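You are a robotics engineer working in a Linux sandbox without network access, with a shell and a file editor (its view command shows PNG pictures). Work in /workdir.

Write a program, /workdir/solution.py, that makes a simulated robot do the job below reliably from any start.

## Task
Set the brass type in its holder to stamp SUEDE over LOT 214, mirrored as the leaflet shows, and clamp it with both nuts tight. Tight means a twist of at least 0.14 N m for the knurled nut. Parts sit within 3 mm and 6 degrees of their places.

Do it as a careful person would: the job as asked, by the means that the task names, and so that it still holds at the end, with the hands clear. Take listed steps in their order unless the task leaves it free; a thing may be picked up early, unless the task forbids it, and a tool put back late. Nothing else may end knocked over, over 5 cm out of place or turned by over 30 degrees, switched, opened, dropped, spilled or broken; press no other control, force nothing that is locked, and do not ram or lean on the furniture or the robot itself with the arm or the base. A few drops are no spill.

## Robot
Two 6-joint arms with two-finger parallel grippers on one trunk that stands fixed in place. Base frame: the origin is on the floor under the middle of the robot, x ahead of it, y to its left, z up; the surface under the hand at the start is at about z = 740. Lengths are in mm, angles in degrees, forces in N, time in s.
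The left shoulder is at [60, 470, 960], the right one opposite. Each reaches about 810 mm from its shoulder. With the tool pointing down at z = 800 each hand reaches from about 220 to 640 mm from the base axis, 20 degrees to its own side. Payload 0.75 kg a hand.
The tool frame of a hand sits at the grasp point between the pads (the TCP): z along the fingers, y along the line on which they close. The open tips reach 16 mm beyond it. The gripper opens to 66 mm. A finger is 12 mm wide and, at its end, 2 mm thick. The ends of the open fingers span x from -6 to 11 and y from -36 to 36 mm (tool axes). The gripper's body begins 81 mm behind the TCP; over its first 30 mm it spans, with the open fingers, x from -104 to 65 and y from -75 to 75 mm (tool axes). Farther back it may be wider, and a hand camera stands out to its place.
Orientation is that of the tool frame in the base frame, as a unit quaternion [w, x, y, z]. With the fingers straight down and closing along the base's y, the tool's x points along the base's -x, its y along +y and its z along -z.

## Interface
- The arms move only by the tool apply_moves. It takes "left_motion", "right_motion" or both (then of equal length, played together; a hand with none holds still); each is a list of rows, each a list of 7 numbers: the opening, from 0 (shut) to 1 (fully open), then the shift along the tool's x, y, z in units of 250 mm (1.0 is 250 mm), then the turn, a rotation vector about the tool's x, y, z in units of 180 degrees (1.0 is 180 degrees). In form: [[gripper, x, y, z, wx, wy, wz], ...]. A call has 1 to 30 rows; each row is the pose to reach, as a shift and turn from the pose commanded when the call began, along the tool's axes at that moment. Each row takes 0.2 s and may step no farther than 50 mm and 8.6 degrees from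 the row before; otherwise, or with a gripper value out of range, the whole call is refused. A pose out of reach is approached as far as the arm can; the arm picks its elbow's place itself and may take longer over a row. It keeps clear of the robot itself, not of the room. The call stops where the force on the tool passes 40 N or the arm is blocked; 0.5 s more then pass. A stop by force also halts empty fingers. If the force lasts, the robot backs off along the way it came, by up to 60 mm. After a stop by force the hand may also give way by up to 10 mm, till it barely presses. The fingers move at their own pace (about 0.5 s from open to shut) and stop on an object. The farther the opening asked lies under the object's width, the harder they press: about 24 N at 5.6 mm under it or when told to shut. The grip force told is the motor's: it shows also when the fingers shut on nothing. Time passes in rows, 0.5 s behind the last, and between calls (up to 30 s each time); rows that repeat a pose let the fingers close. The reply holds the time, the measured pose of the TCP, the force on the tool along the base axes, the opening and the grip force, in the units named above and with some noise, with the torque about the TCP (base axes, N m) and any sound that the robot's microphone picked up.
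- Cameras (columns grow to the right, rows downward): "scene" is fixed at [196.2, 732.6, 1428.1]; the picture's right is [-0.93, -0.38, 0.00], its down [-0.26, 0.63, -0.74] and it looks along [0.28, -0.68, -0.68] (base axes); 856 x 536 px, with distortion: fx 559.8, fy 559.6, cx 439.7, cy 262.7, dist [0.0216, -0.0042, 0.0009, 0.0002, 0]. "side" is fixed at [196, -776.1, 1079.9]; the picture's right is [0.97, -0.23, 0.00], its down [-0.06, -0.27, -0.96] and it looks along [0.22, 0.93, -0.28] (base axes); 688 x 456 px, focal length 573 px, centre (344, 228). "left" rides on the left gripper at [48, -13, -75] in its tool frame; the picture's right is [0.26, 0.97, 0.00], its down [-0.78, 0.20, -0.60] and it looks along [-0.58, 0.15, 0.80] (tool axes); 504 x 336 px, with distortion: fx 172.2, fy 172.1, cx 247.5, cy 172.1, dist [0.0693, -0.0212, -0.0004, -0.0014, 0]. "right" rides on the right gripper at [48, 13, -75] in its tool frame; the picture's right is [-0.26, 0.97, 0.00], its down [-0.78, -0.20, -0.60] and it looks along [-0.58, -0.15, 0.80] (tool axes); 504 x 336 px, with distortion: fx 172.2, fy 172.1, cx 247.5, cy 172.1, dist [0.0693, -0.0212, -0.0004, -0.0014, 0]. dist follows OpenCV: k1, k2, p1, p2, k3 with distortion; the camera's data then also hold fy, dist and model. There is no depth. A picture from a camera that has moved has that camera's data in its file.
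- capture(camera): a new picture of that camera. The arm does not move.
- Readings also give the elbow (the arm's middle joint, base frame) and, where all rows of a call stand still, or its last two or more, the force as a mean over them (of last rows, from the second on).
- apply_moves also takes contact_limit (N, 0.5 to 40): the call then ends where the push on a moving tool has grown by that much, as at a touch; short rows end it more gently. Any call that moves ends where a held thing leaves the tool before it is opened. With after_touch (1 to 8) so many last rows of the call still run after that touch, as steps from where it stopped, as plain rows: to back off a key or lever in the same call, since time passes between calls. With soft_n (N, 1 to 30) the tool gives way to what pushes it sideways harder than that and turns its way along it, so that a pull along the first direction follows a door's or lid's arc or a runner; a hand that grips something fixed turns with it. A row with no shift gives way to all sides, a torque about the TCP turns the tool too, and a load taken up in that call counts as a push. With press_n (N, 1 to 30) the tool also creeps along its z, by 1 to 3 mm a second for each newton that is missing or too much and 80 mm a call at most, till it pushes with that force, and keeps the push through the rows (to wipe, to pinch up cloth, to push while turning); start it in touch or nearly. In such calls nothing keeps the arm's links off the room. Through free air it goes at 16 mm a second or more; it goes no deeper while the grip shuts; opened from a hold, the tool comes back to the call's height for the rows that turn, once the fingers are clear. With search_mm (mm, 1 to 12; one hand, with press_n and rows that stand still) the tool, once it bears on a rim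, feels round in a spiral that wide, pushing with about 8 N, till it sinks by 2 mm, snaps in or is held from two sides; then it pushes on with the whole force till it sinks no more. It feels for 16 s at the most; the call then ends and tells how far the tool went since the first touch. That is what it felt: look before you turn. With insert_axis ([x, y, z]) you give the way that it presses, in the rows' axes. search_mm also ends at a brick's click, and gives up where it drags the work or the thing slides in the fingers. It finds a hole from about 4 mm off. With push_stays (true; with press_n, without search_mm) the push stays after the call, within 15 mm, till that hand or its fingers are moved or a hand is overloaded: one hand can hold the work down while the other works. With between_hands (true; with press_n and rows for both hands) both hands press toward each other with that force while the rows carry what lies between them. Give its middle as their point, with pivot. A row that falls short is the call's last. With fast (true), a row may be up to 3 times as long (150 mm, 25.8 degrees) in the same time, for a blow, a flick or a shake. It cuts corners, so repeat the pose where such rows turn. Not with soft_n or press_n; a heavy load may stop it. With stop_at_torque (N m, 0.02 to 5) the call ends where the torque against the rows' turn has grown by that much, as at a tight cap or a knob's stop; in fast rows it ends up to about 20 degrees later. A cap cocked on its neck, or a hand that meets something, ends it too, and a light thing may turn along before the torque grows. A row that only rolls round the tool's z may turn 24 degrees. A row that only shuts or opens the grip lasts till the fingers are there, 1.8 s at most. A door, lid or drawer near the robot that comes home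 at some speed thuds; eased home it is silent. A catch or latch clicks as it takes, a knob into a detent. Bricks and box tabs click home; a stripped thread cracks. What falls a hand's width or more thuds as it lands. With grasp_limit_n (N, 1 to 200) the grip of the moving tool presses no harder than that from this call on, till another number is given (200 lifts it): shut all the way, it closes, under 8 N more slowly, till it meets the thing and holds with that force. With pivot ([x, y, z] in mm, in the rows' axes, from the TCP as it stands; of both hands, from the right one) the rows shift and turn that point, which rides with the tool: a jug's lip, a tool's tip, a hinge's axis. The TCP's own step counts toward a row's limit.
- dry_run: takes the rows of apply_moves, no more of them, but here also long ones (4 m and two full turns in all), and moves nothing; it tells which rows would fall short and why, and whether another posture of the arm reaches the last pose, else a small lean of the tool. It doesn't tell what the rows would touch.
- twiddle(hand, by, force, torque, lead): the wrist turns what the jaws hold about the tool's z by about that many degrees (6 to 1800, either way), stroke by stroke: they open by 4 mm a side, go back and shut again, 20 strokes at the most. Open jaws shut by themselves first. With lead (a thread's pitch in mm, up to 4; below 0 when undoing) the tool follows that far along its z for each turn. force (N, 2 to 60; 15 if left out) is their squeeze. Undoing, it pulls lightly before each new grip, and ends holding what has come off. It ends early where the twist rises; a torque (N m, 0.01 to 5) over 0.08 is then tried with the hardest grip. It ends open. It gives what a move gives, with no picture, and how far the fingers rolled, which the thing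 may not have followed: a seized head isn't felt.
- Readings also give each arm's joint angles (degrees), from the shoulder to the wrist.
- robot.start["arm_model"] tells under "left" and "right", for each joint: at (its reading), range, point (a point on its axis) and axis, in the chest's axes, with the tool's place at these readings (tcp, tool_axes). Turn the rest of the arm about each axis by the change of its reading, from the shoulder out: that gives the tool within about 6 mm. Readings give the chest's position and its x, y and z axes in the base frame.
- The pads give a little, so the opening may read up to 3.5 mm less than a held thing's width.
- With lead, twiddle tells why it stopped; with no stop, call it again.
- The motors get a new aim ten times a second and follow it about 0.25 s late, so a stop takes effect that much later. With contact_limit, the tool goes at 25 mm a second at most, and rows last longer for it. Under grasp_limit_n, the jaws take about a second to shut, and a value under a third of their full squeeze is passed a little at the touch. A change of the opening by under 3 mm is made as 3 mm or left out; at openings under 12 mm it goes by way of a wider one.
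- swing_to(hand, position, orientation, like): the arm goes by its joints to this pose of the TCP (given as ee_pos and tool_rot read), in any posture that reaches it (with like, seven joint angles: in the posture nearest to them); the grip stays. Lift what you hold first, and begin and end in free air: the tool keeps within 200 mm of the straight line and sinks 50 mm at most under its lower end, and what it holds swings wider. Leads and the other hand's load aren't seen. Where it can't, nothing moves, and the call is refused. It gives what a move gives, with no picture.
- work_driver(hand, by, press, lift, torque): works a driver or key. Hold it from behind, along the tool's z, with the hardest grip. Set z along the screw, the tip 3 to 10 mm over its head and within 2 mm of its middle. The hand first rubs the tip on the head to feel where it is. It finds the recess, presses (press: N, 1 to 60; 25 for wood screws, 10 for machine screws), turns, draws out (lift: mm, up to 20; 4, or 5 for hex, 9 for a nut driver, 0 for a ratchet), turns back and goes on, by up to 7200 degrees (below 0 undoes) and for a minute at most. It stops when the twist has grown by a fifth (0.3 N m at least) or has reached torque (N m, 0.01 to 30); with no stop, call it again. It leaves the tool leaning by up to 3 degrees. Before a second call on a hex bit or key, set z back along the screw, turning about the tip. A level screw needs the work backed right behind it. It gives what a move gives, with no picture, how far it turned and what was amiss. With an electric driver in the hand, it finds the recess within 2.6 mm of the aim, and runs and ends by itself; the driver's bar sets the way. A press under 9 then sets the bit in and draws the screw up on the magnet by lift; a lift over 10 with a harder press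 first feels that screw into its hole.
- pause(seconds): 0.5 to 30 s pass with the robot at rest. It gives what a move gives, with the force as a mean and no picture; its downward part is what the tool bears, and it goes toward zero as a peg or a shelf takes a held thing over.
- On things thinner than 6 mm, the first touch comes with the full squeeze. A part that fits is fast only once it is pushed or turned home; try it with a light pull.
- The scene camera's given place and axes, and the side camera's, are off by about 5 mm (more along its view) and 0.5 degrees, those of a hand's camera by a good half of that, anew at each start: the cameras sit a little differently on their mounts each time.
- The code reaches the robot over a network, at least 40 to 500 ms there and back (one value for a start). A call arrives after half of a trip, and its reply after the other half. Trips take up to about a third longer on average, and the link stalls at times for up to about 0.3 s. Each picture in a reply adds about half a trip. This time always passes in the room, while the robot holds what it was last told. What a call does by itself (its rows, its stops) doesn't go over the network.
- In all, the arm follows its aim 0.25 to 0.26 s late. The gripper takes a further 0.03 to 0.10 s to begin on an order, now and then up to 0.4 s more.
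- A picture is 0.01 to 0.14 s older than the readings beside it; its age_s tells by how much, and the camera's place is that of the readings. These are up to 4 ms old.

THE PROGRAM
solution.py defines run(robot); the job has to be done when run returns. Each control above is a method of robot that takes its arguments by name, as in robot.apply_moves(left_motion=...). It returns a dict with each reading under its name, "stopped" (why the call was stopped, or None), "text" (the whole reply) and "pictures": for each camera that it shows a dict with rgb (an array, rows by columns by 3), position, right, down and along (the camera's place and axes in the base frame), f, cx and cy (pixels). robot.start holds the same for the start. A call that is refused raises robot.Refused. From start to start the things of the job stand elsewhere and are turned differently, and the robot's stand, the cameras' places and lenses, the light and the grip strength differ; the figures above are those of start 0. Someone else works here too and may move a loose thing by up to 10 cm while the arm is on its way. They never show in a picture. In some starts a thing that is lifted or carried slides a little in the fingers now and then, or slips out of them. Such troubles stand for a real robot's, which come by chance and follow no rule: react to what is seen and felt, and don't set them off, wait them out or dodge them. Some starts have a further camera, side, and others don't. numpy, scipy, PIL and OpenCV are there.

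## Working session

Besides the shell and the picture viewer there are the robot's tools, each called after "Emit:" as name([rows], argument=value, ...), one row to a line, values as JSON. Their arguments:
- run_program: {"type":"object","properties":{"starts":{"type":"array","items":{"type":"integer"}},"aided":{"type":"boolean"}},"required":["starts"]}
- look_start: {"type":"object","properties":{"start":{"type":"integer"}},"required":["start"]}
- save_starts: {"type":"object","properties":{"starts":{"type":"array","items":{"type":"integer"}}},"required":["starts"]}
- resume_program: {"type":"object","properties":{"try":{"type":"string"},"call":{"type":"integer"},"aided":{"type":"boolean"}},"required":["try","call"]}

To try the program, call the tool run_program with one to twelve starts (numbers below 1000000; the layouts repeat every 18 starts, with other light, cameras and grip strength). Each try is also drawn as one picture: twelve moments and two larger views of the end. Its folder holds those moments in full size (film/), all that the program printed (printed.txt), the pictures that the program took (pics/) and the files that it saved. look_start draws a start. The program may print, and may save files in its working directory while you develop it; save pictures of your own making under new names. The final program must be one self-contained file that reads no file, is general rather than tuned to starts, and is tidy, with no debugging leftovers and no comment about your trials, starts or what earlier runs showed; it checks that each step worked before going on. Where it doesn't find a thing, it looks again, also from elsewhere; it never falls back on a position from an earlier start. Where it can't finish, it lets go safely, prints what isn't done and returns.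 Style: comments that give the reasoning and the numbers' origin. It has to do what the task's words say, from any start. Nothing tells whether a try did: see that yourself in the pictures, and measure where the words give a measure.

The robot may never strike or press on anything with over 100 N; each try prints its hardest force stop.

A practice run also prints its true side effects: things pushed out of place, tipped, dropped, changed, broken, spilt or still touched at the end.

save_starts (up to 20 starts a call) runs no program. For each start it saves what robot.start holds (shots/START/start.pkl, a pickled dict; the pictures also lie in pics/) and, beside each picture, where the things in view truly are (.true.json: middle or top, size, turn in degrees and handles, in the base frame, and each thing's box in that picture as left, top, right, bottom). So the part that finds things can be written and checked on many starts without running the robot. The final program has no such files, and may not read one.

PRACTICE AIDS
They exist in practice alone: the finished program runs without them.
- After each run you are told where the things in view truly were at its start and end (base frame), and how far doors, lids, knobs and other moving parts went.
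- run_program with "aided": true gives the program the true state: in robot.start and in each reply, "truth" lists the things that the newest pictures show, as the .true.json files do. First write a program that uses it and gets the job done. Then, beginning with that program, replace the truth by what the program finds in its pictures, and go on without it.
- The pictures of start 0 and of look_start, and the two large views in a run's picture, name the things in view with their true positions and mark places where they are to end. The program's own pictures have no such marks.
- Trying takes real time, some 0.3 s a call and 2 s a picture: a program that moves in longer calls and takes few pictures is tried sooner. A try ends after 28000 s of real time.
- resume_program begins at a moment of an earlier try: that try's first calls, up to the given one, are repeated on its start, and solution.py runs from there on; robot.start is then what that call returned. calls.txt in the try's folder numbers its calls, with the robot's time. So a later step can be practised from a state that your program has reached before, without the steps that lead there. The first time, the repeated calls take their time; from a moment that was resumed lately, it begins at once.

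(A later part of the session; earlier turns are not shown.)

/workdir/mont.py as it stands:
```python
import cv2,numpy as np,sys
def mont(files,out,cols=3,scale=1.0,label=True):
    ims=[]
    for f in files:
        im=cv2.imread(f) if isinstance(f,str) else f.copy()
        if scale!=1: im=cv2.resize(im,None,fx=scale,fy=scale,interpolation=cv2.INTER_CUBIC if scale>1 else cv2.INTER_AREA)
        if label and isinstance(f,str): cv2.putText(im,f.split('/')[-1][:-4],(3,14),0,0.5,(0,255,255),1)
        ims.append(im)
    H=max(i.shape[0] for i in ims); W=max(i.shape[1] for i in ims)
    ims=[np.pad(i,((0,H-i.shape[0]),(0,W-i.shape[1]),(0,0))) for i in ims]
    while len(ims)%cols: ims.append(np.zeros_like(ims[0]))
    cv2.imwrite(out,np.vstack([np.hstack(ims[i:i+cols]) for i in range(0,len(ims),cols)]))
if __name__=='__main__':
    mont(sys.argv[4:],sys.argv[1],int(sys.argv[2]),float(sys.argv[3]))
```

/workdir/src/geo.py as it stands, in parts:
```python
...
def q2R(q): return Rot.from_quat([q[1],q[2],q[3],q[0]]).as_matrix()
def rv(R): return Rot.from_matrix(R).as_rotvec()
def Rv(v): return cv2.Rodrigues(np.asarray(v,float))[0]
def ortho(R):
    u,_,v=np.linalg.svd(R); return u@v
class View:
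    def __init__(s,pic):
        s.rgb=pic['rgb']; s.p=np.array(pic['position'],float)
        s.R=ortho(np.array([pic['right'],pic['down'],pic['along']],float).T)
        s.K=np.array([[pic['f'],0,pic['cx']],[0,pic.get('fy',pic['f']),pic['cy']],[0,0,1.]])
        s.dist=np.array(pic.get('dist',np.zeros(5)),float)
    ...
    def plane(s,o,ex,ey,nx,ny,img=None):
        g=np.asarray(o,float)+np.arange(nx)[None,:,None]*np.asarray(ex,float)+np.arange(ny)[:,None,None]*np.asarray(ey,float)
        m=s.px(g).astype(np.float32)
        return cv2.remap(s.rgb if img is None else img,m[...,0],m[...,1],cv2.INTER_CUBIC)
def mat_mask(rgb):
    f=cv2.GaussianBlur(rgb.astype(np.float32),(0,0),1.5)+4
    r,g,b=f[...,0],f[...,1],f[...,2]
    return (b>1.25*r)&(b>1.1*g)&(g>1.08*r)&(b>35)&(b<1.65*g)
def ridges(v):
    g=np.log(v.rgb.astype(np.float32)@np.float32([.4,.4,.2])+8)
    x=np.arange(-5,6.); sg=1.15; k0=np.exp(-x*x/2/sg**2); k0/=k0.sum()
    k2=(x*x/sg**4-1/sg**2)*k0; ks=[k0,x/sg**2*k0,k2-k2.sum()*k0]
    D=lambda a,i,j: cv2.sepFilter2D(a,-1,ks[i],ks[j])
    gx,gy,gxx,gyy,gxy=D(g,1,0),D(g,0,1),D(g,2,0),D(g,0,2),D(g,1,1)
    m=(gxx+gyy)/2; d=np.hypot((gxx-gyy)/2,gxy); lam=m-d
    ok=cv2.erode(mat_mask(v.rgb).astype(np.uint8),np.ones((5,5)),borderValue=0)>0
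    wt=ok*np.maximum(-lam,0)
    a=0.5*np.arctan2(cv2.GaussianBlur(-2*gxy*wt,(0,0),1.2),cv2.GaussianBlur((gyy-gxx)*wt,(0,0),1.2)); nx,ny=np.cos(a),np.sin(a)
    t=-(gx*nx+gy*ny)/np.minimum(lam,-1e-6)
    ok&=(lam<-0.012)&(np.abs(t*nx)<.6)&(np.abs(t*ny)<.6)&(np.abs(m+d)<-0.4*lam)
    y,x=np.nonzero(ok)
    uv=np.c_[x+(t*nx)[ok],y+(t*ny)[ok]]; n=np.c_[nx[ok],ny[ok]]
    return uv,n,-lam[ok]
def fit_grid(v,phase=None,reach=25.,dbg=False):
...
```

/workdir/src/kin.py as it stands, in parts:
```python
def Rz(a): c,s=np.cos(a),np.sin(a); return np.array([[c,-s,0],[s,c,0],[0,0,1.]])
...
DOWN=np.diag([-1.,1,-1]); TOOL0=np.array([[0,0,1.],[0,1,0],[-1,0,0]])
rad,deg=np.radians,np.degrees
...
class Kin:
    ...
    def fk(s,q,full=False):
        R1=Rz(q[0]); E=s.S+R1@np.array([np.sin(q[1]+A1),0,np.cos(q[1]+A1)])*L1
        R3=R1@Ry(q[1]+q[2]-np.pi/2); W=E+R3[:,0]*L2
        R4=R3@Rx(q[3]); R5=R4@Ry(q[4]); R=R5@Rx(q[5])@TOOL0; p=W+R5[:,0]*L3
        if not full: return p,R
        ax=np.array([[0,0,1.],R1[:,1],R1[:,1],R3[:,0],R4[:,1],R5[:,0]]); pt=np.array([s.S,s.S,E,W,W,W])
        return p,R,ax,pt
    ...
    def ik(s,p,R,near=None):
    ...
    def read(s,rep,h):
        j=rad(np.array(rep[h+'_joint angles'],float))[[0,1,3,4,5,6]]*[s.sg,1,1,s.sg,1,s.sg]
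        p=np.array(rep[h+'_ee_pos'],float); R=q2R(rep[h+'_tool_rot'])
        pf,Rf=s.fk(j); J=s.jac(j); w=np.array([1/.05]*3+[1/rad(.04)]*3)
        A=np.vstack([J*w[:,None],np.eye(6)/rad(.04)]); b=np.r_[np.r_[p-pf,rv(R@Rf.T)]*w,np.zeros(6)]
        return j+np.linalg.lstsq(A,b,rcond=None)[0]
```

```bash
cd /workdir; python3 - <<'E'
import pickle,cv2,numpy as np
from mont import mont
C=pickle.load(open('cal.pkl','rb'))
ims=[C[k][i]['pic']['rgb'][...,::-1] for k,i in [((2,'left'),0),((2,'left'),2),((1,'left'),3),((1,'right'),0),((1,'right'),4),((4,'right'),1),((4,'right'),2),((3,'right'),7),((6,'left'),14)]]
mont(ims,'v/a.png',3,0.85)
# colour statistics of the mat, sampled through the start pictures
exec(open('src/geo.py').read())
for s in range(36):
    st=pickle.load(open(f'shots/{s}/start.pkl','rb')); o=[]
    for h in ('left','right'):
        v=View(st['pictures'][h]); f=cv2.GaussianBlur(v.rgb,(0,0),1.5).reshape(-1,3).astype(float)
        m=(f[:,2]>1.15*f[:,0])&(f[:,2]>1.03*f[:,1])&(f[:,2]>50)
        c=np.median(f[m],0); o.append('%3d %.2f %.2f'%(c[2],c[2]/c[0],c[2]/c[1]))
    print(s,*o,end=' | ' if s%3<2 else '\n')
E
```

```text
0 135 1.63 1.31 119 1.61 1.29 | 1 106 1.61 1.31 101 1.53 1.26 | 2 105 1.24 1.12 109 1.43 1.20
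3 135 1.29 1.14  98 1.40 1.20 | 4 100 1.39 1.19  97 1.41 1.20 | 5 116 1.45 1.21 106 1.54 1.23
6 115 1.39 1.17 127 1.32 1.13 | 7 165 1.43 1.24 143 1.59 1.28 | 8 113 1.55 1.28 133 1.53 1.25
9 114 1.46 1.23 118 1.48 1.22 | 10 120 1.32 1.13 117 1.24 1.12 | 11 154 1.48 1.21 137 1.49 1.21
12 102 1.48 1.23 108 1.40 1.14 | 13  80 1.36 1.18  70 1.46 1.17 | 14  93 1.52 1.22 111 1.59 1.25
15 109 1.24 1.14 112 1.30 1.17 | 16 104 1.44 1.17 102 1.42 1.17 | 17 119 1.38 1.19 101 1.36 1.17
18  99 1.21 1.09  97 1.28 1.10 | 19 151 1.54 1.24 114 1.48 1.23 | 20 114 1.52 1.25 104 1.51 1.25
21 110 1.55 1.25 100 1.47 1.22 | 22 110 1.28 1.15  96 1.30 1.17 | 23 148 1.38 1.19 131 1.44 1.19
24 114 1.43 1.19  96 1.48 1.22 | 25 107 1.51 1.22 110 1.38 1.17 | 26  93 1.48 1.22 100 1.49 1.22
27 107 1.34 1.16 106 1.31 1.14 | 28 146 1.49 1.21 125 1.37 1.17 | 29 143 1.51 1.22 122 1.54 1.26
30 109 1.56 1.25 112 1.51 1.24 | 31 114 1.43 1.19  96 1.45 1.20 | 32 111 1.32 1.17 102 1.48 1.20
33 129 1.37 1.19 125 1.54 1.23 | 34 109 1.47 1.21 106 1.45 1.22 | 35 138 1.53 1.24 128 1.54 1.25
```

View /workdir/v/a.png

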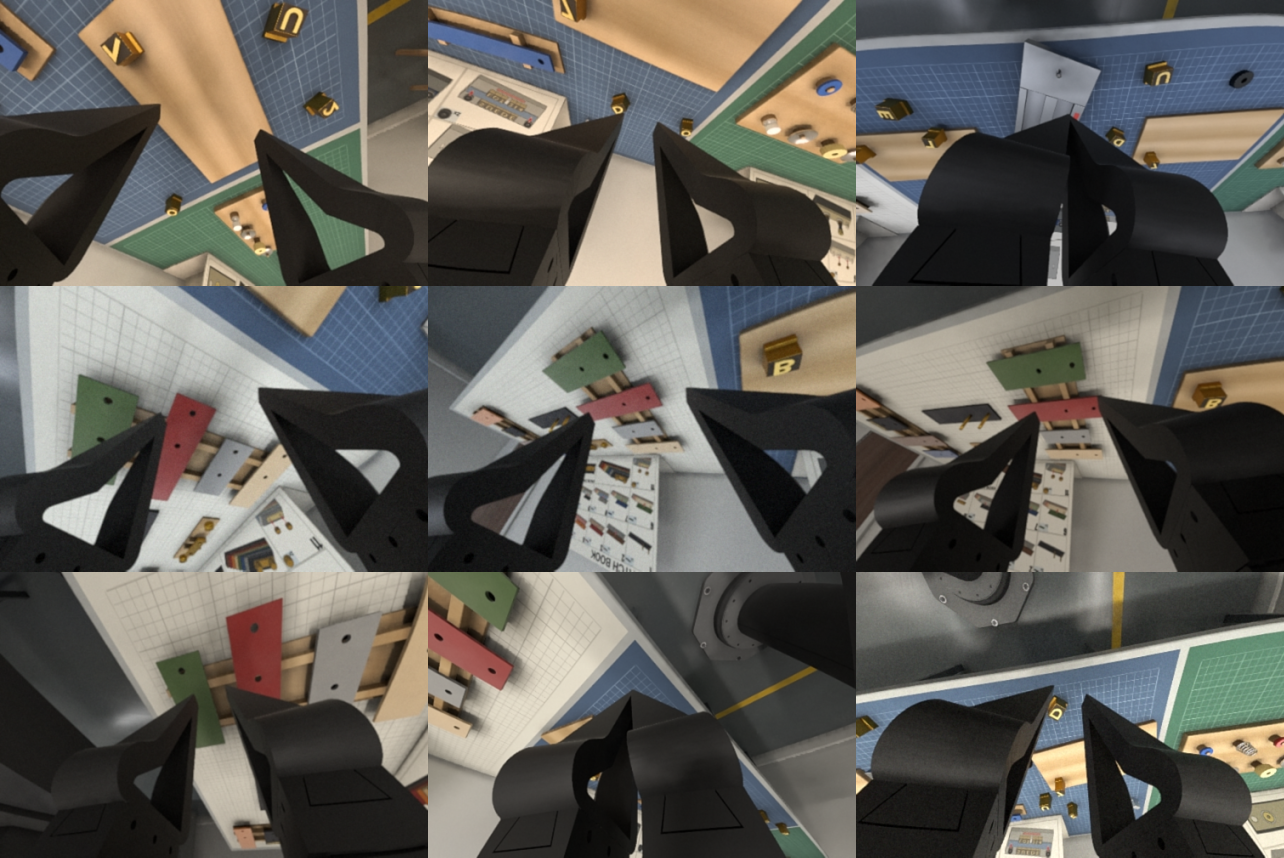

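```bash
cd /workdir; python3 - <<'E'
s=open('src/geo.py').read()
a=s.index('def mat_mask'); b=s.index('def ridges')
s=s[:a]+'''def balance(rgb):
    f=cv2.GaussianBlur(rgb,(0,0),1.5).reshape(-1,3).astype(float)+1
    m=(f[:,2]>1.08*f[:,0])&(f[:,2]>1.03*f[:,1])&(f[:,2]>50)
    u=f[m,2]/f[m,0]
    m[m]=u>np.percentile(u,40)
    c=np.median(f[m]/f[m,1:2],0)
    return (np.array([.82,1,1.23])/c).astype(np.float32)
def mat_mask(rgb):
    f=cv2.GaussianBlur(rgb.astype(np.float32),(0,0),1.5)+4
    r,g,b=f[...,0],f[...,1],f[...,2]
    return (b>1.22*r)&(b>1.09*g)&(g>1.08*r)&(b>35)&(b<1.55*g)
'''+s[b:]
s=s.replace("def __init__(s,pic):\n        s.rgb=pic['rgb'];","def __init__(s,pic,gain=1):\n        s.rgb=np.clip(pic['rgb']*gain,0,255).astype(np.uint8);")
open('src/geo.py','w').write(s)
E
cat > t3.py <<'E'
exec(open('src/geo.py').read()); exec(open('src/kin.py').read())
import pickle
M={}
for h in ('left','right'):
    pm=[]
    for s in range(36):
        st=pickle.load(open(f'shots/{s}/start.pkl','rb')); v=View(st['pictures'][h]); am=st['arm_model'][h]
        p=np.array(st[h+'_ee_pos']); R=q2R(st[h+'_tool_rot']); pm.append(np.r_[R.T@(v.p-p),(R.T@v.R).ravel()])
    m=np.mean(pm,0); M[h]=(m[:3],ortho(m[3:].reshape(3,3))); print(h,m[:3],np.std(pm,0)[:3],np.round(M[h][1].T,4).tolist())
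out={}
for s in (1,2,3,4,6,8):
    log=pickle.load(open(f'runs/005_start{s}/log.pkl','rb'))
    for h in ('left','right'):
        k=Kin(h); D=[]; gain=balance(log[0][1]['pictures'][h]['rgb'])
        for tag,rep in log:
            if tag[0]=='go': last=rep; cmd=tag[1][h]
            if tag==('snap',h):
                v=View(rep['pictures'][h],gain); g=fit_grid(v)
                R=v.R@M[h][1].T; p=v.p-R@M[h][0]
                D.append(dict(g=g,q=k.ik(p,R),qc=k.ik(*cmd),p=v.p,R=v.R,pic=rep['pictures'][h],gain=gain,gap=last[h+'_finger_gap']))
        out[s,h]=D
        print(s,h,gain,' '.join('%.2f'%d['g']['frac'] if d['g'] else 'None' for d in D))
pickle.dump((M,out),open('cal.pkl','wb'))
E
python3 t3.py 2>/dev/null
cat > t4.py <<'E'
exec(open('src/geo.py').read()); exec(open('src/kin.py').read())
import pickle
from scipy.optimize import least_squares
M,C=pickle.load(open('cal.pkl','rb'))
def grav(k,q):
    p,R,ax,pt=k.fk(q,True)
    c=[(pt[1]+pt[2])/2,(pt[2]+pt[3])/2,pt[3]+R[:,2]*90]; m=[.8,.7,.9]
    t=np.zeros(6)
    for j,first in ((1,0),(2,1),(3,2),(4,2)):
        t[j]=sum(m[i]*9.81e-3*np.cross(c[i]-pt[j],[0,0,-1])@ax[j] for i in range(first,3))
    return t
for s in (1,2,3,4,6,8):
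  for h in ('left','right'):
    k=Kin(h); D=[d for d in C[s,h] if d['g'] and d['g']['frac']>.83 and d['g']['n']>800 and min(d['g']['conf'])>1.15]
    if len(D)<8: continue
    ph=np.angle(np.mean([np.exp(2j*np.pi*(d['g']['xy']-d['p'][:2])/50) for d in D],0))/2/np.pi*50
    def res(x):
        o=[]
        for d in D:
            q=d['q']+rad(x[:6])+rad(np.r_[0,x[6:10],0])*grav(k,d['q'])
            p,R=k.fk(q); pc=p+R@(M[h][0]+x[10:13]); Rc=R@Rv(rad(x[13:16]))@M[h][1]
            g=d['g']; e=(g['xy']-ph-x[16:18]-pc[:2]+25)%50-25
            o.append(np.r_[e,g['h']+740+x[18]-pc[2],deg(rv(g['R']@Rc.T))*3])
        return np.r_[np.ravel(o),x[:6]*.05,x[6:10]*.1,x[10:13]*.1,x[13:16]*.7,x[18]*.3]
    r=least_squares(res,np.zeros(19),loss='soft_l1',f_scale=.5); x=r.x; e=r.fun[:6*len(D)].reshape(-1,6)
    print(s,h,len(D),'off',x[:6],'cmp',x[6:10],'mount',x[10:13],x[13:16],'ph',(ph+x[16:18])%50,'z%.1f'%x[18],'rms',np.sqrt((e**2).mean(0))/[1,1,1,3,3,3])
E
python3 t4.py
```

```text
left [ 48.18 -12.74 -74.47] [0.36 0.34 0.18] [[0.2559, 0.9667, -0.0002], [-0.7758, 0.2052, -0.5966], [-0.5767, 0.1529, 0.8025]]
right [ 48.06  12.84 -73.84] [0.75 0.73 0.24] [[-0.2563, 0.9666, 0.0002], [-0.7756, -0.2055, -0.5969], [-0.5769, -0.1532, 0.8023]]
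1 left [1.01 1.   0.94] 0.93 0.93 0.94 0.91 0.26 0.92 0.90 0.94 0.90 0.86 0.93 0.29 0.92 0.90 0.89 0.94
1 right [1.02 1.   0.97] 0.51 0.78 0.71 0.86 0.41 0.53 None 0.39 0.25 0.43 0.90 None 0.45 0.29 0.48 0.20
2 left [0.91 1.   1.09] 0.94 0.95 0.88 0.93 0.93 0.88 0.91 0.92 0.91 0.91 0.93 0.92 0.89 0.92 0.95 0.87
2 right [0.99 1.   1.02] 0.96 0.97 0.93 0.95 0.91 0.93 0.62 0.93 0.93 0.91 0.93 0.94 0.96 0.95 0.96 0.99
3 left [0.93 1.   1.07] 0.94 0.95 0.38 0.95 0.89 0.96 0.87 0.93 0.87 0.98 0.32 0.94 0.92 0.94 0.95 0.94
3 right [0.97 1.   1.03] 0.92 0.94 0.95 0.47 0.94 0.83 0.95 0.22 0.93 0.96 0.91 0.60 0.95 0.91 0.91 0.95
4 left [0.96 1.   1.04] 0.91 0.92 0.96 0.91 0.88 0.93 0.96 0.94 0.92 0.82 0.95 0.95 0.89 0.93 0.93 0.94
4 right [0.97 1.   1.03] 0.91 0.16 None 0.14 None 0.59 0.72 0.30 0.74 0.21 0.90 0.93 None 0.65 0.78 None
6 left [0.98 1.   1.04] 0.93 0.95 0.92 0.93 0.93 0.92 0.88 0.96 0.91 0.89 0.94 0.95 0.85 0.93 0.20 0.91
6 right [0.97 1.   1.08] 0.87 0.94 0.91 0.93 0.53 0.88 0.91 0.93 0.91 0.89 0.93 0.90 0.95 0.86 0.87 0.93
8 left [0.99 1.   0.96] 0.92 0.95 0.91 0.94 0.93 0.93 0.93 0.92 0.92 0.92 0.93 0.93 0.92 0.94 0.91 0.91
8 right [1.01 1.   0.97] 0.95 0.18 None 0.94 0.89 0.89 0.94 0.92 0.97 0.96 0.94 0.85 0.90 0.15 0.95 0.95
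1 left 14 off [-0.8   0.52 -0.56  2.54 -0.98  1.4 ] cmp [-0.01  0.03 -0.47 -0.31] mount [-2.42  1.7   3.06] [-0.04 -0.14 -0.01] ph [26.59 29.44] z0.9 rms [0.26 0.22 0.4  0.1  0.09 0.04]
2 left 16 off [-0.51  0.08  0.05  1.83  0.56 -0.01] cmp [-0.   -0.01 -0.13 -0.19] mount [0.33 0.63 2.08] [-0.01 -0.21 -0.01] ph [33.77 29.04] z1.0 rms [0.24 0.18 0.2  0.05 0.08 0.03]
2 right 15 off [-0.59 -0.52  0.56  2.46  3.73 -2.71] cmp [ 0.06 -0.33 -0.12  0.13] mount [-3.34  0.84 -1.08] [-0.16 -0.28 -0.04] ph [43.58 27.83] z2.6 rms [0.32 1.96 0.51 0.43 0.12 0.04]
3 left 14 off [ 0.55 -0.    0.1  -2.57 -0.25  2.6 ] cmp [-0.   -0.03 -0.15 -0.09] mount [-4.19 -1.57 -2.12] [-0.26 -0.09  0.05] ph [32.55 34.03] z-0.1 rms [0.33 0.5  0.28 0.15 0.12 0.04]
3 right 13 off [ 0.47 -0.12 -0.02 -1.14  2.38  0.22] cmp [-0.02  0.15 -0.    0.01] mount [0.64 1.71 0.57] [-0.31 -0.21 -0.02] ph [43.05 29.36] z-0.2 rms [0.28 0.23 0.24 0.08 0.09 0.03]
4 left 15 off [-0.67  0.28 -0.29  1.97  0.51  2.91] cmp [-0.02  0.04 -0.16 -0.22] mount [-1.    1.26  2.09] [ 0.09 -0.01 -0.  ] ph [33.14 28.75] z0.8 rms [0.26 0.17 0.28 0.05 0.08 0.03]
6 left 15 off [ 0.08 -0.07 -0.96 -1.84  1.62 -4.29] cmp [ 0.01  0.1  -0.25 -0.29] mount [ 0.68 -0.91  0.16] [-0.05 -0.11 -0.01] ph [35.18 34.37] z2.8 rms [0.31 0.25 0.52 0.13 0.09 0.05]
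6 right 13 off [-0.66 -0.76 -0.42  3.27 -0.53 -2.33] cmp [ 0.08  0.01 -0.18 -0.25] mount [-1.41 -0.67 -1.72] [-0.19 -0.12 -0.01] ph [27.74 24.8 ] z2.8 rms [0.39 0.7  0.43 0.21 0.13 0.08]
8 left 16 off [ 0.78  0.03 -0.1  -2.39  0.45 -2.09] cmp [-0.01  0.02 -0.23 -0.15] mount [ 5.31 -4.93 -5.32] [-0.23  0.3   0.03] ph [33.06 32.37] z0.8 rms [0.24 0.16 0.19 0.04 0.08 0.02]
8 right 8 off [ 0.85  0.   -0.14 -1.74  0.82 -0.32] cmp [ 0.    0.01  0.03 -0.39] mount [ 2.65  1.98 -1.85] [-0.25 -0.33 -0.02] ph [35.89 31.22] z1.4 rms [0.24 0.39 0.36 0.16 0.1  0.02]
```

```bash
cd /workdir; sed -i "s/\[\[pic\['f'\],0,pic\['cx'\]\],\[0,pic.get('fy',pic\['f'\]),pic\['cy'\]\]/[[pic['f'],0,pic['cx']-.5],[0,pic.get('fy',pic['f']),pic['cy']-.5]/" src/geo.py; python3 t3.py >/dev/null 2>&1; cat > plot.py <<'E'
import cv2,numpy as np
COL=[(200,0,0),(0,0,220),(0,150,0),(0,150,220),(180,0,180),(100,100,100),(180,160,0)]
def panel(series,w=400,h=280,xl=None,yl=None,title='',line=False):
    im=np.full((h,w,3),255,np.uint8)
    X=np.concatenate([s[0] for s in series]);Y=np.concatenate([s[1] for s in series])
    xl=xl or (X.min(),X.max()); yl=yl or (Y.min(),Y.max())
    f=lambda x,y:(int(30+(x-xl[0])/(xl[1]-xl[0])*(w-35)),int(h-15-(y-yl[0])/(yl[1]-yl[0])*(h-30)))
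    for ax,l in ((0,xl),(1,yl)):
        r=(l[1]-l[0])/5; e=10**np.floor(np.log10(r)); st=e*min([1,2,5,10],key=lambda a:abs(a*e-r))
        for t in np.arange(np.ceil(l[0]/st),l[1]/st)*st:
            a,b=(f(t,yl[0]),f(t,yl[1])) if ax==0 else (f(xl[0],t),f(xl[1],t))
            cv2.line(im,a,b,(150,)*3 if abs(t)<1e-9 else (225,)*3); cv2.putText(im,'%g'%round(t,6),(a[0]-8,h-3) if ax==0 else (0,a[1]+4),0,.35,(0,0,0))
    for i,(x,y) in enumerate(series):
        for j,(a,b) in enumerate(zip(x,y)):
            cv2.circle(im,f(a,b),2,COL[i%7],-1)
            if line and j: cv2.line(im,f(x[j-1],y[j-1]),f(a,b),COL[i%7])
    cv2.putText(im,title,(35,11),0,.4,(0,0,0)); return im
E
cat > t5.py <<'E'
exec(open('src/geo.py').read()); exec(open('src/kin.py').read())
import pickle
from plot import panel
from mont import mont
data={}
for s in (1,2,3,4,6,8):
    log=pickle.load(open(f'runs/005_start{s}/log.pkl','rb'))
    for h in ('left','right'):
        k=Kin(h); D=[]
        for tag,rep in log[3:]:
            if tag[0]=='snap': continue
            if tag[0]=='go': qc=k.ik(*tag[1][h]); n,hold=tag[2:]
            else: n,hold=0,tag[1]
            D.append(dict(qc=qc,q=k.read(rep,h),n=n,hold=hold,t=rep['time_s'],F=np.r_[rep[h+'_wrist_force'],rep[h+'_moment']]))
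        data[s,h]=D
pickle.dump(data,open('fric.pkl','wb'))
ims=[]
for j in range(6):
    S=[]
    for key in [(1,'left'),(1,'right'),(2,'left'),(3,'left')]:
        D=data[key]; I=[i for i in range(17,len(D)) if D[i]['n']>0]
        S.append((np.array([deg(D[i]['qc'][j]-D[i-1]['q'][j]) for i in I]).clip(-5,5),np.array([deg(D[i]['q'][j]-D[i-1]['q'][j]-(D[i]['qc'][j]-D[i-1]['q'][j])) for i in I])))
    ims.append(panel(S,xl=(-5.1,5.1),yl=(-1.5,1.5),title=f'j{j} err vs (cmd-prev)'))
mont(ims,'v/a.png',3)
for key in [(1,'left'),(2,'right')]:
  D=data[key]
  for d in D[28:33]+D[-5:]: print(d['t'],d['n'],d['hold'],deg(d['q']-d['qc']),d['F'])
E
python3 t5.py
```

```text
87.8 1 3 [-0.17  0.96  0.17  0.24 -0.5   0.08] [ 4.9  -1.9  -0.8  -0.07 -0.34 -0.01]
89.5 0 1 [-0.17  0.93  0.26  0.21 -0.52  0.03] [ 4.2  -2.   -0.2  -0.1  -0.31 -0.03]
93.2 0 3 [-0.15  0.95  0.32  0.22 -0.42  0.04] [ 3.2  -1.2  -1.1  -0.05 -0.27 -0.05]
102.0 0 8 [-0.18  0.91  0.46  0.2  -0.41  0.03] [ 1.1  -0.6  -0.5  -0.02 -0.12 -0.04]
102.9 1 0 [-0.2   0.75  0.74 -0.26 -0.42 -0.13] [-10.     2.4   -0.7   -0.17  -0.32   0.09]
296.1 1 1 [-0.19  0.3   0.2   0.16 -0.33 -0.51] [ 1.3  -2.3   1.6  -0.22 -0.3   0.  ]
297.8 0 1 [-0.19  0.29  0.28  0.21 -0.32 -0.53] [ 1.6  -2.1   2.2  -0.12 -0.26  0.02]
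301.5 0 3 [-0.13  0.32  0.38  0.14 -0.28 -0.52] [-0.2  -1.3   1.1  -0.08 -0.18  0.  ]
310.2 0 8 [-0.11  0.38  0.5   0.15 -0.24 -0.51] [-1.1   0.3   0.1  -0.05 -0.11 -0.02]
340.9 0 30 [-0.    0.58  0.5   0.08 -0.12 -0.43] [ 0.1   0.9   0.7  -0.01 -0.05  0.01]
89.1 1 0 [-0.31  1.93 -0.4   0.17 -0.1  -0.17] [10.    7.5  -1.6   0.12 -0.05 -0.01]
90.9 0 1 [-0.26  1.92 -0.22  0.09 -0.11 -0.18] [ 8.5   5.5  -1.4   0.13 -0.03 -0.01]
94.7 0 3 [-0.19  1.87 -0.1   0.04 -0.04 -0.19] [ 7.1   5.2  -2.    0.12 -0.03 -0.03]
103.5 0 8 [-0.12  1.76  0.05 -0.01 -0.04 -0.14] [ 4.2   2.1  -2.1   0.06  0.01  0.  ]
104.5 1 0 [ 0.08  2.05 -0.13  0.21 -0.39 -0.43] [11.3   8.1  -1.9   0.15 -0.04 -0.01]
300.9 1 0 [-0.25  2.04 -0.04  0.18 -0.36 -0.33] [ 9.9   7.1  -2.5  -0.12  0.07  0.03]
302.6 0 1 [-0.22  1.96  0.15  0.18 -0.35 -0.32] [ 8.6   6.4  -3.9   0.08 -0.05 -0.01]
306.4 0 3 [-0.19  1.9   0.24  0.18 -0.33 -0.35] [ 7.7   5.   -3.5   0.06 -0.05 -0.05]
315.2 0 8 [-0.12  1.76  0.34  0.13 -0.29 -0.25] [ 3.6   3.1  -3.2   0.03 -0.01  0.04]
346.0 0 30 [-0.08  1.44  0.41  0.13 -0.33 -0.28] [ 1.4   0.9  -0.6   0.    0.03  0.02]
```

View /workdir/v/a.png

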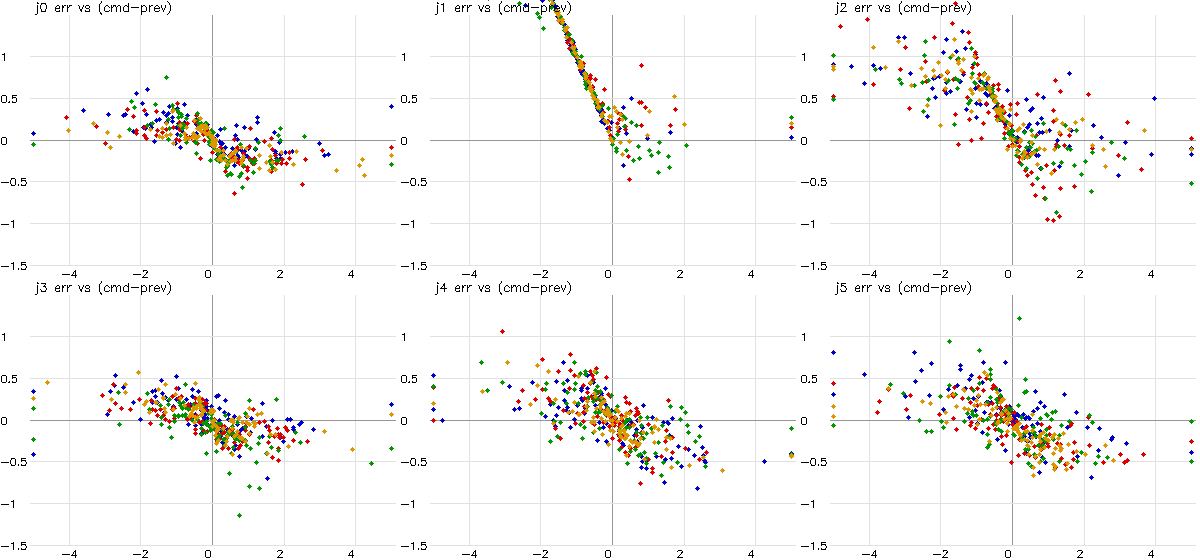

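```bash
cd /workdir; cat src/geo.py src/kin.py > solution.py; cat >> solution.py <<'E'
import pickle,time
def run(robot):
    H=('left','right'); K={h:Kin(h) for h in H}; log=[('start',robot.start)]; cmd={}; g={h:1. for h in H}
    for h in H:
        p=np.array([400,-150*K[h].sg,850.])
        rep=robot.swing_to(hand=h,position=list(p),orientation=[0,0,1,0]); cmd[h]=(p,DOWN); log.append((('swing',h,p),rep))
    def go(Q):
        kw={}
        for h in H:
            rows=[]
            for q in Q[h]:
                p,R=K[h].fk(q); d=cmd[h][1].T@(p-cmd[h][0]); w=rv(cmd[h][1].T@R)
                rows.append([float(x) for x in (1,*(d/250),*(w/np.pi))])
            kw[h+'_motion']=rows; cmd[h]=(p,R)
        rep=robot.apply_moves(**kw); log.append((('go',Q),rep))
    q0={h:K[h].ik(*cmd[h]) for h in H}
    try:
        st=list(np.r_[np.arange(1,21),np.arange(19,-21,-1),np.arange(-19,1)]*.1)
        for a in st:
            go({'left':[q0['left']+rad(a)*np.ones(6)],'right':[q0['right']+rad(a)*np.array([0,1.,0,0,0,0])]})
        for a in [2,-2,2,-2,2,-2,1,-1,1,-1,1,-1]:
            go({'left':[q0['left']+rad(a)*np.ones(6)],'right':[q0['right']+rad(a)*np.array([0,1.,0,0,0,0])]})
            go({'left':[q0['left']+rad(a)*np.ones(6)],'right':[q0['right']+rad(a)*np.array([0,1.,0,0,0,0])]})
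    finally: pickle.dump(log,open('log.pkl','wb'))
E
cat > t6.py <<'E'
exec(open('src/geo.py').read()); exec(open('src/kin.py').read())
import pickle,glob
from plot import panel
from mont import mont
log=pickle.load(open(sorted(glob.glob('runs/*/log.pkl'))[-1],'rb'))
ims=[]
for j in range(6):
    S=[]
    for h in ('left','right'):
        k=Kin(h); qc=np.array([t[1][h][-1] for t,r in log[3:]]); q=np.array([k.read(r,h) for t,r in log[3:]])
        S.append((np.arange(len(q)),deg(q[:,j]-qc[:,j])))
    ims.append(panel(S,w=600,h=250,title=f'j{j} err',line=True))
mont(ims,'v/a.png',2)
E
```

```text
(no output)
```

Emit:
run_program(starts=[0])

```text
start 0: the program crashed; ended at 83 s after 85 calls; force stops 0; side effects: none; picture: runs/006_start0/film.png
truly, at the start (base frame, mm): type holder middle [375.0, 50.0, 759.0], turned -8.0 degrees; brass type middle [342.0, -41.0, 753.0], turned 138.0 degrees; brass type middle [538.0, 245.0, 753.0], turned 177.0 degrees; brass type middle [587.0, -142.0, 753.0], turned -11.0 degrees; brass type middle [541.0, 339.0, 753.0], turned -7.0 degrees; brass type middle [281.0, 394.0, 753.0], turned -89.0 degrees; brass type middle [315.0, -152.0, 753.0], turned -3.0 degrees; brass type middle [329.0, 293.0, 753.0], turned 4.0 degrees; brass type middle [521.0, -95.0, 753.0], turned -120.0 degrees; spacer block middle [484.0, 307.0, 750.0], turned -131.0 degrees; brass type middle [308.0, 201.0, 753.0], turned -166.0 degrees; brass type middle [512.0, -155.0, 753.0], turned 16.0 degrees; brass type middle [363.0, 155.0, 753.0], turned 41.0 degrees; clamp bar middle [535.0, 70.0, 758.0], turned -90.0 degrees; knurled nut middle [467.0, 413.0, 751.0], turned -118.0 degrees; knurled nut middle [388.0, -304.0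, 744.0], turned 95.0 degrees
truly, at the end (base frame, mm): type holder middle [375.0, 50.0, 759.0], turned -8.0 degrees; brass type middle [342.0, -41.0, 753.0], turned 138.0 degrees; brass type middle [538.0, 245.0, 753.0], turned 177.0 degrees; brass type middle [587.0, -142.0, 753.0], turned -11.0 degrees; brass type middle [541.0, 339.0, 753.0], turned -7.0 degrees; brass type middle [281.0, 394.0, 753.0], turned -89.0 degrees; brass type middle [315.0, -152.0, 753.0], turned -3.0 degrees; brass type middle [329.0, 293.0, 753.0], turned 4.0 degrees; brass type middle [521.0, -95.0, 753.0], turned -120.0 degrees; spacer block middle [484.0, 307.0, 750.0], turned -131.0 degrees; brass type middle [308.0, 201.0, 753.0], turned -166.0 degrees; brass type middle [512.0, -155.0, 753.0], turned 16.0 degrees; brass type middle [363.0, 155.0, 753.0], turned 41.0 degrees; clamp bar middle [535.0, 70.0, 758.0], turned -90.0 degrees; knurled nut middle [467.0, 413.0, 751.0], turned -118.0 degrees; knurled nut middle [388.0, -304.0, 744.0], turned 95.0 degrees
Traceback (most recent call last):
  File "solution.py", line 155, in run
    go({'left':[q0['left']+rad(a)*np.ones(6)],'right':[q0['right']+rad(a)*np.array([0,1.,0,0,0,0])]})
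    ~~^^^^^^^^^^^^^^^^^^^^^^^^^^^^^^^^^^^^^^^^^^^^^^^^^^^^^^^^^^^^^^^^^^^^^^^^^^^^^^^^^^^^^^^^^^^^^^^
  File "solution.py", line 148, in go
    rep=robot.apply_moves(**kw); log.append((('go',Q),rep))
Refused: row 1 steps farther than a row can; nothing moved
```

```bash
cd /workdir; python3 t6.py
```

```text
(no output)
```

View /workdir/v/a.png

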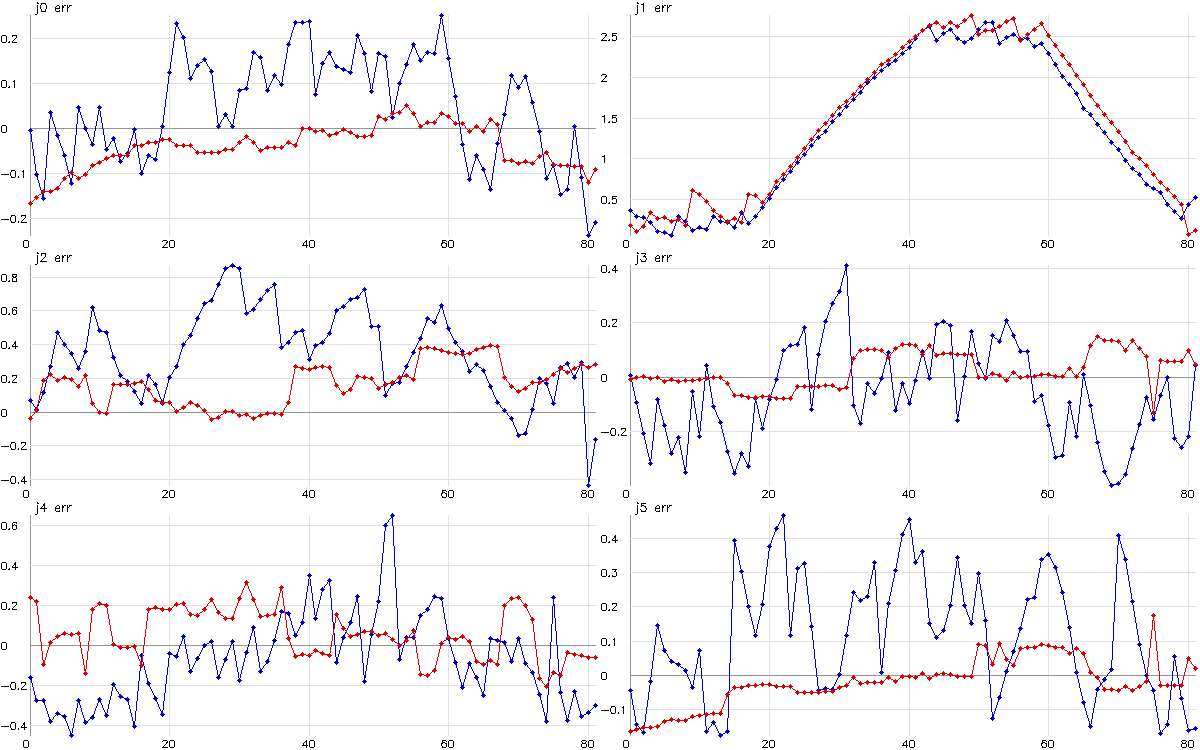

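```bash
cd /workdir; cat src/geo.py src/kin.py > solution.py; cat >> solution.py <<'E'
import pickle,time
def run(robot):
    H=('left','right'); K={h:Kin(h) for h in H}; log=[('start',robot.start)]; cmd={}
    for h in H:
        p=np.array([400,-150*K[h].sg,850.])
        rep=robot.swing_to(hand=h,position=list(p),orientation=[0,0,1,0]); cmd[h]=(p,DOWN); log.append((('swing',h,p),rep))
    def go(D,tag,**kw):
        for h in H:
            rows=[[1.,*map(float,DOWN.T@np.array(d,float)/250),0,0,0] for d in D]
            kw[h+'_motion']=rows; cmd[h]=(cmd[h][0]+D[-1],DOWN)
        rep=robot.apply_moves(**kw); log.append(((tag,dict(cmd)),rep))
    try:
        go([[0,0,10]],'up')
        for i in range(20): go([[0,0,0]],'zero')
        for i in range(20): go([[0,0,0]]*5,'zero5')
        for i in range(20): go([[0,0,.02]],'tiny')
        for i in range(20): go([[0,0,.5]],'half')
        for i in range(20): go([[0,0,-.5]]*4,'halfhold')
        for i in range(20): go([[0,0,-2]],'two')
        for i in range(20): go([[0,0,k/2] for k in range(1,5)],'tworamp')
        for i in range(20): go([[0,0,-2]],'twolimit',contact_limit=30)
    finally: pickle.dump(log,open('log.pkl','wb'))
E
cat > t6.py <<'E'
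exec(open('src/geo.py').read()); exec(open('src/kin.py').read())
import pickle,glob
from plot import panel
from mont import mont
log=pickle.load(open(sorted(glob.glob('runs/*/log.pkl'))[-1],'rb'))
ims=[]
for h in ('left','right'):
    e=np.array([np.r_[r[h+'_ee_pos']-t[1][h][0],deg(rv(q2R(r[h+'_tool_rot'])@DOWN.T))] for t,r in log[4:]]); x=np.arange(len(e))
    k=Kin(h); eq=deg(np.array([k.read(r,h)-k.ik(*t[1][h]) for t,r in log[4:]]))
    ims+=[panel([(x,e[:,j]) for j in range(3)],w=700,h=300,line=True,title=h+' xyz'),panel([(x,eq[:,j]) for j in range(6)],w=700,h=300,line=True,title='joints')]
mont(ims,'v/a.png',2)
print(np.round(np.diff([r['time_s'] for t,r in log[3:]]).reshape(-1,20).mean(1),2), [r['stopped'] for t,r in log if r['stopped']])
E
```

```text
(no output)
```

Emit:
run_program(starts=[0])

```text
start 0: the program ran to its end; ended at 198 s after 163 calls; force stops 0; side effects: none; picture: runs/007_start0/film.png
truly, at the start (base frame, mm): type holder middle [375.0, 50.0, 759.0], turned -8.0 degrees; brass type middle [342.0, -41.0, 753.0], turned 138.0 degrees; brass type middle [538.0, 245.0, 753.0], turned 177.0 degrees; brass type middle [587.0, -142.0, 753.0], turned -11.0 degrees; brass type middle [541.0, 339.0, 753.0], turned -7.0 degrees; brass type middle [281.0, 394.0, 753.0], turned -89.0 degrees; brass type middle [315.0, -152.0, 753.0], turned -3.0 degrees; brass type middle [329.0, 293.0, 753.0], turned 4.0 degrees; brass type middle [521.0, -95.0, 753.0], turned -120.0 degrees; spacer block middle [484.0, 307.0, 750.0], turned -131.0 degrees; brass type middle [308.0, 201.0, 753.0], turned -166.0 degrees; brass type middle [512.0, -155.0, 753.0], turned 16.0 degrees; brass type middle [363.0, 155.0, 753.0],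 turned 41.0 degrees; clamp bar middle [535.0, 70.0, 758.0], turned -90.0 degrees; knurled nut middle [467.0, 413.0, 751.0], turned -118.0 degrees; knurled nut middle [388.0, -304.0, 744.0], turned 95.0 degrees
truly, at the end (base frame, mm): type holder middle [375.0, 50.0, 759.0], turned -8.0 degrees; brass type middle [342.0, -41.0, 753.0], turned 138.0 degrees; brass type middle [538.0, 245.0, 753.0], turned 177.0 degrees; brass type middle [587.0, -142.0, 753.0], turned -11.0 degrees; brass type middle [541.0, 339.0, 753.0], turned -7.0 degrees; brass type middle [281.0, 394.0, 753.0], turned -89.0 degrees; brass type middle [315.0, -152.0, 753.0], turned -3.0 degrees; brass type middle [329.0, 293.0, 753.0], turned 4.0 degrees; brass type middle [521.0, -95.0, 753.0], turned -120.0 degrees; spacer block middle [484.0, 307.0, 750.0], turned -131.0 degrees; brass type middle [308.0, 201.0, 753.0], turned -166.0 degrees; brass type middle [512.0, -155.0, 753.0], turned 16.0 degrees; brass type middle [363.0, 155.0, 753.0], turned 41.0 degrees; clamp bar middle [535.0, 70.0, 758.0], turned -90.0 degrees; knurled nut middle [467.0, 413.0, 751.0], turned -118.0 degrees; knurled nut middle [388.0, -304.0, 744.0], turned 95.0 degrees
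```

```bash
cd /workdir; python3 t6.py
```

```text
[0.98 1.76 0.97 0.98 1.56 0.96 1.56 0.97] []
```

View /workdir/v/a.png

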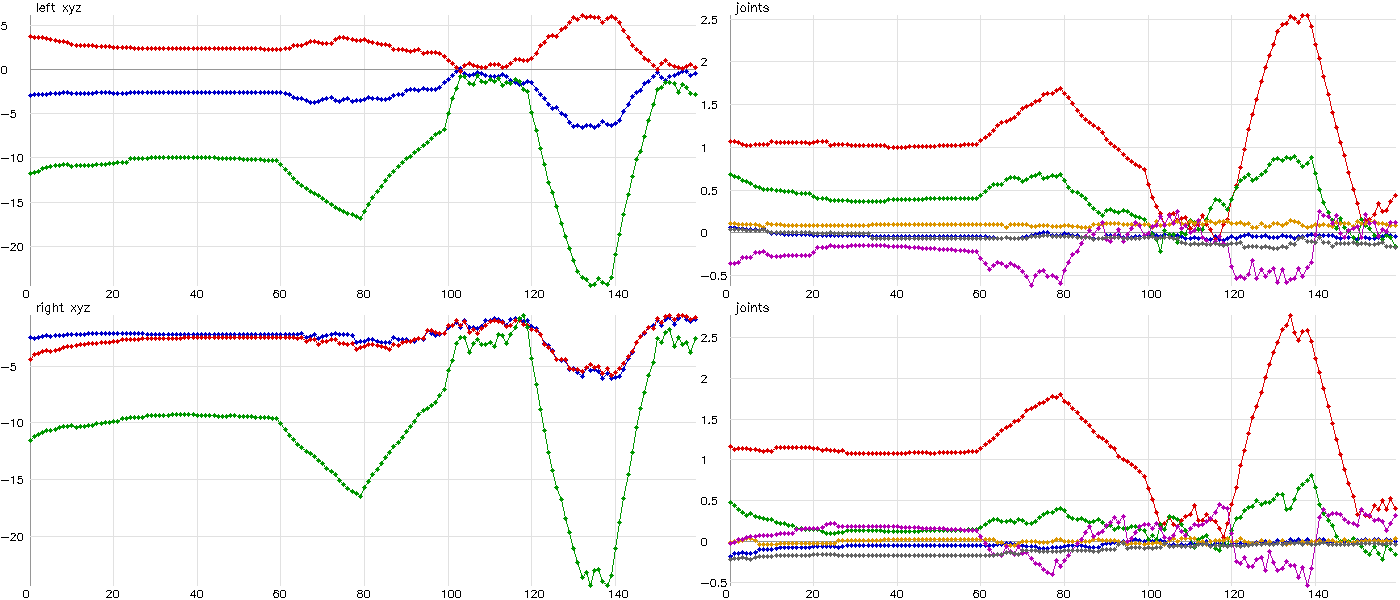

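```bash
cd /workdir
cat > t7.py <<'E'
exec(open('src/geo.py').read()); exec(open('src/kin.py').read())
import pickle
from mont import mont
log=pickle.load(open('runs/003_start0/log.pkl','rb'))
vs=[View(rep['pictures']['left']) for tag,rep in log if tag==('snap','left')]
ph=np.array([33.5,26.])
for v in vs:
    g=fit_grid(v); v.p=np.r_[v.p[:2]+(g['xy']-ph-v.p[:2]+25)%50-25,740+g['h']]; v.R=g['R']
pickle.dump([(v.rgb,v.p,v.R,v.K,v.dist) for v in vs],open('vs0.pkl','wb'))
Rh=Rz(rad(-8)); ims=[]
import sys
z=float(sys.argv[1])
for i in (8,9,10):
    s=.2; im=vs[i].plane(np.array([375,50,z])+Rh@[-110,55,0],Rh[:,0]*s,-Rh[:,1]*s,1100,550)[...,::-1].copy()
    for x in range(-100,101,10): cv2.line(im,(int((x+110)/s),0),(int((x+110)/s),8+8*(x%50==0)),(0,255,255))
    for y in range(-50,51,10): cv2.line(im,(0,int((55-y)/s)),(8+8*(y%50==0),int((55-y)/s)),(0,255,255))
    ims.append(im)
mont(ims,'v/a.png',1)
E
python3 t7.py 760
```

```text
(no output)
```

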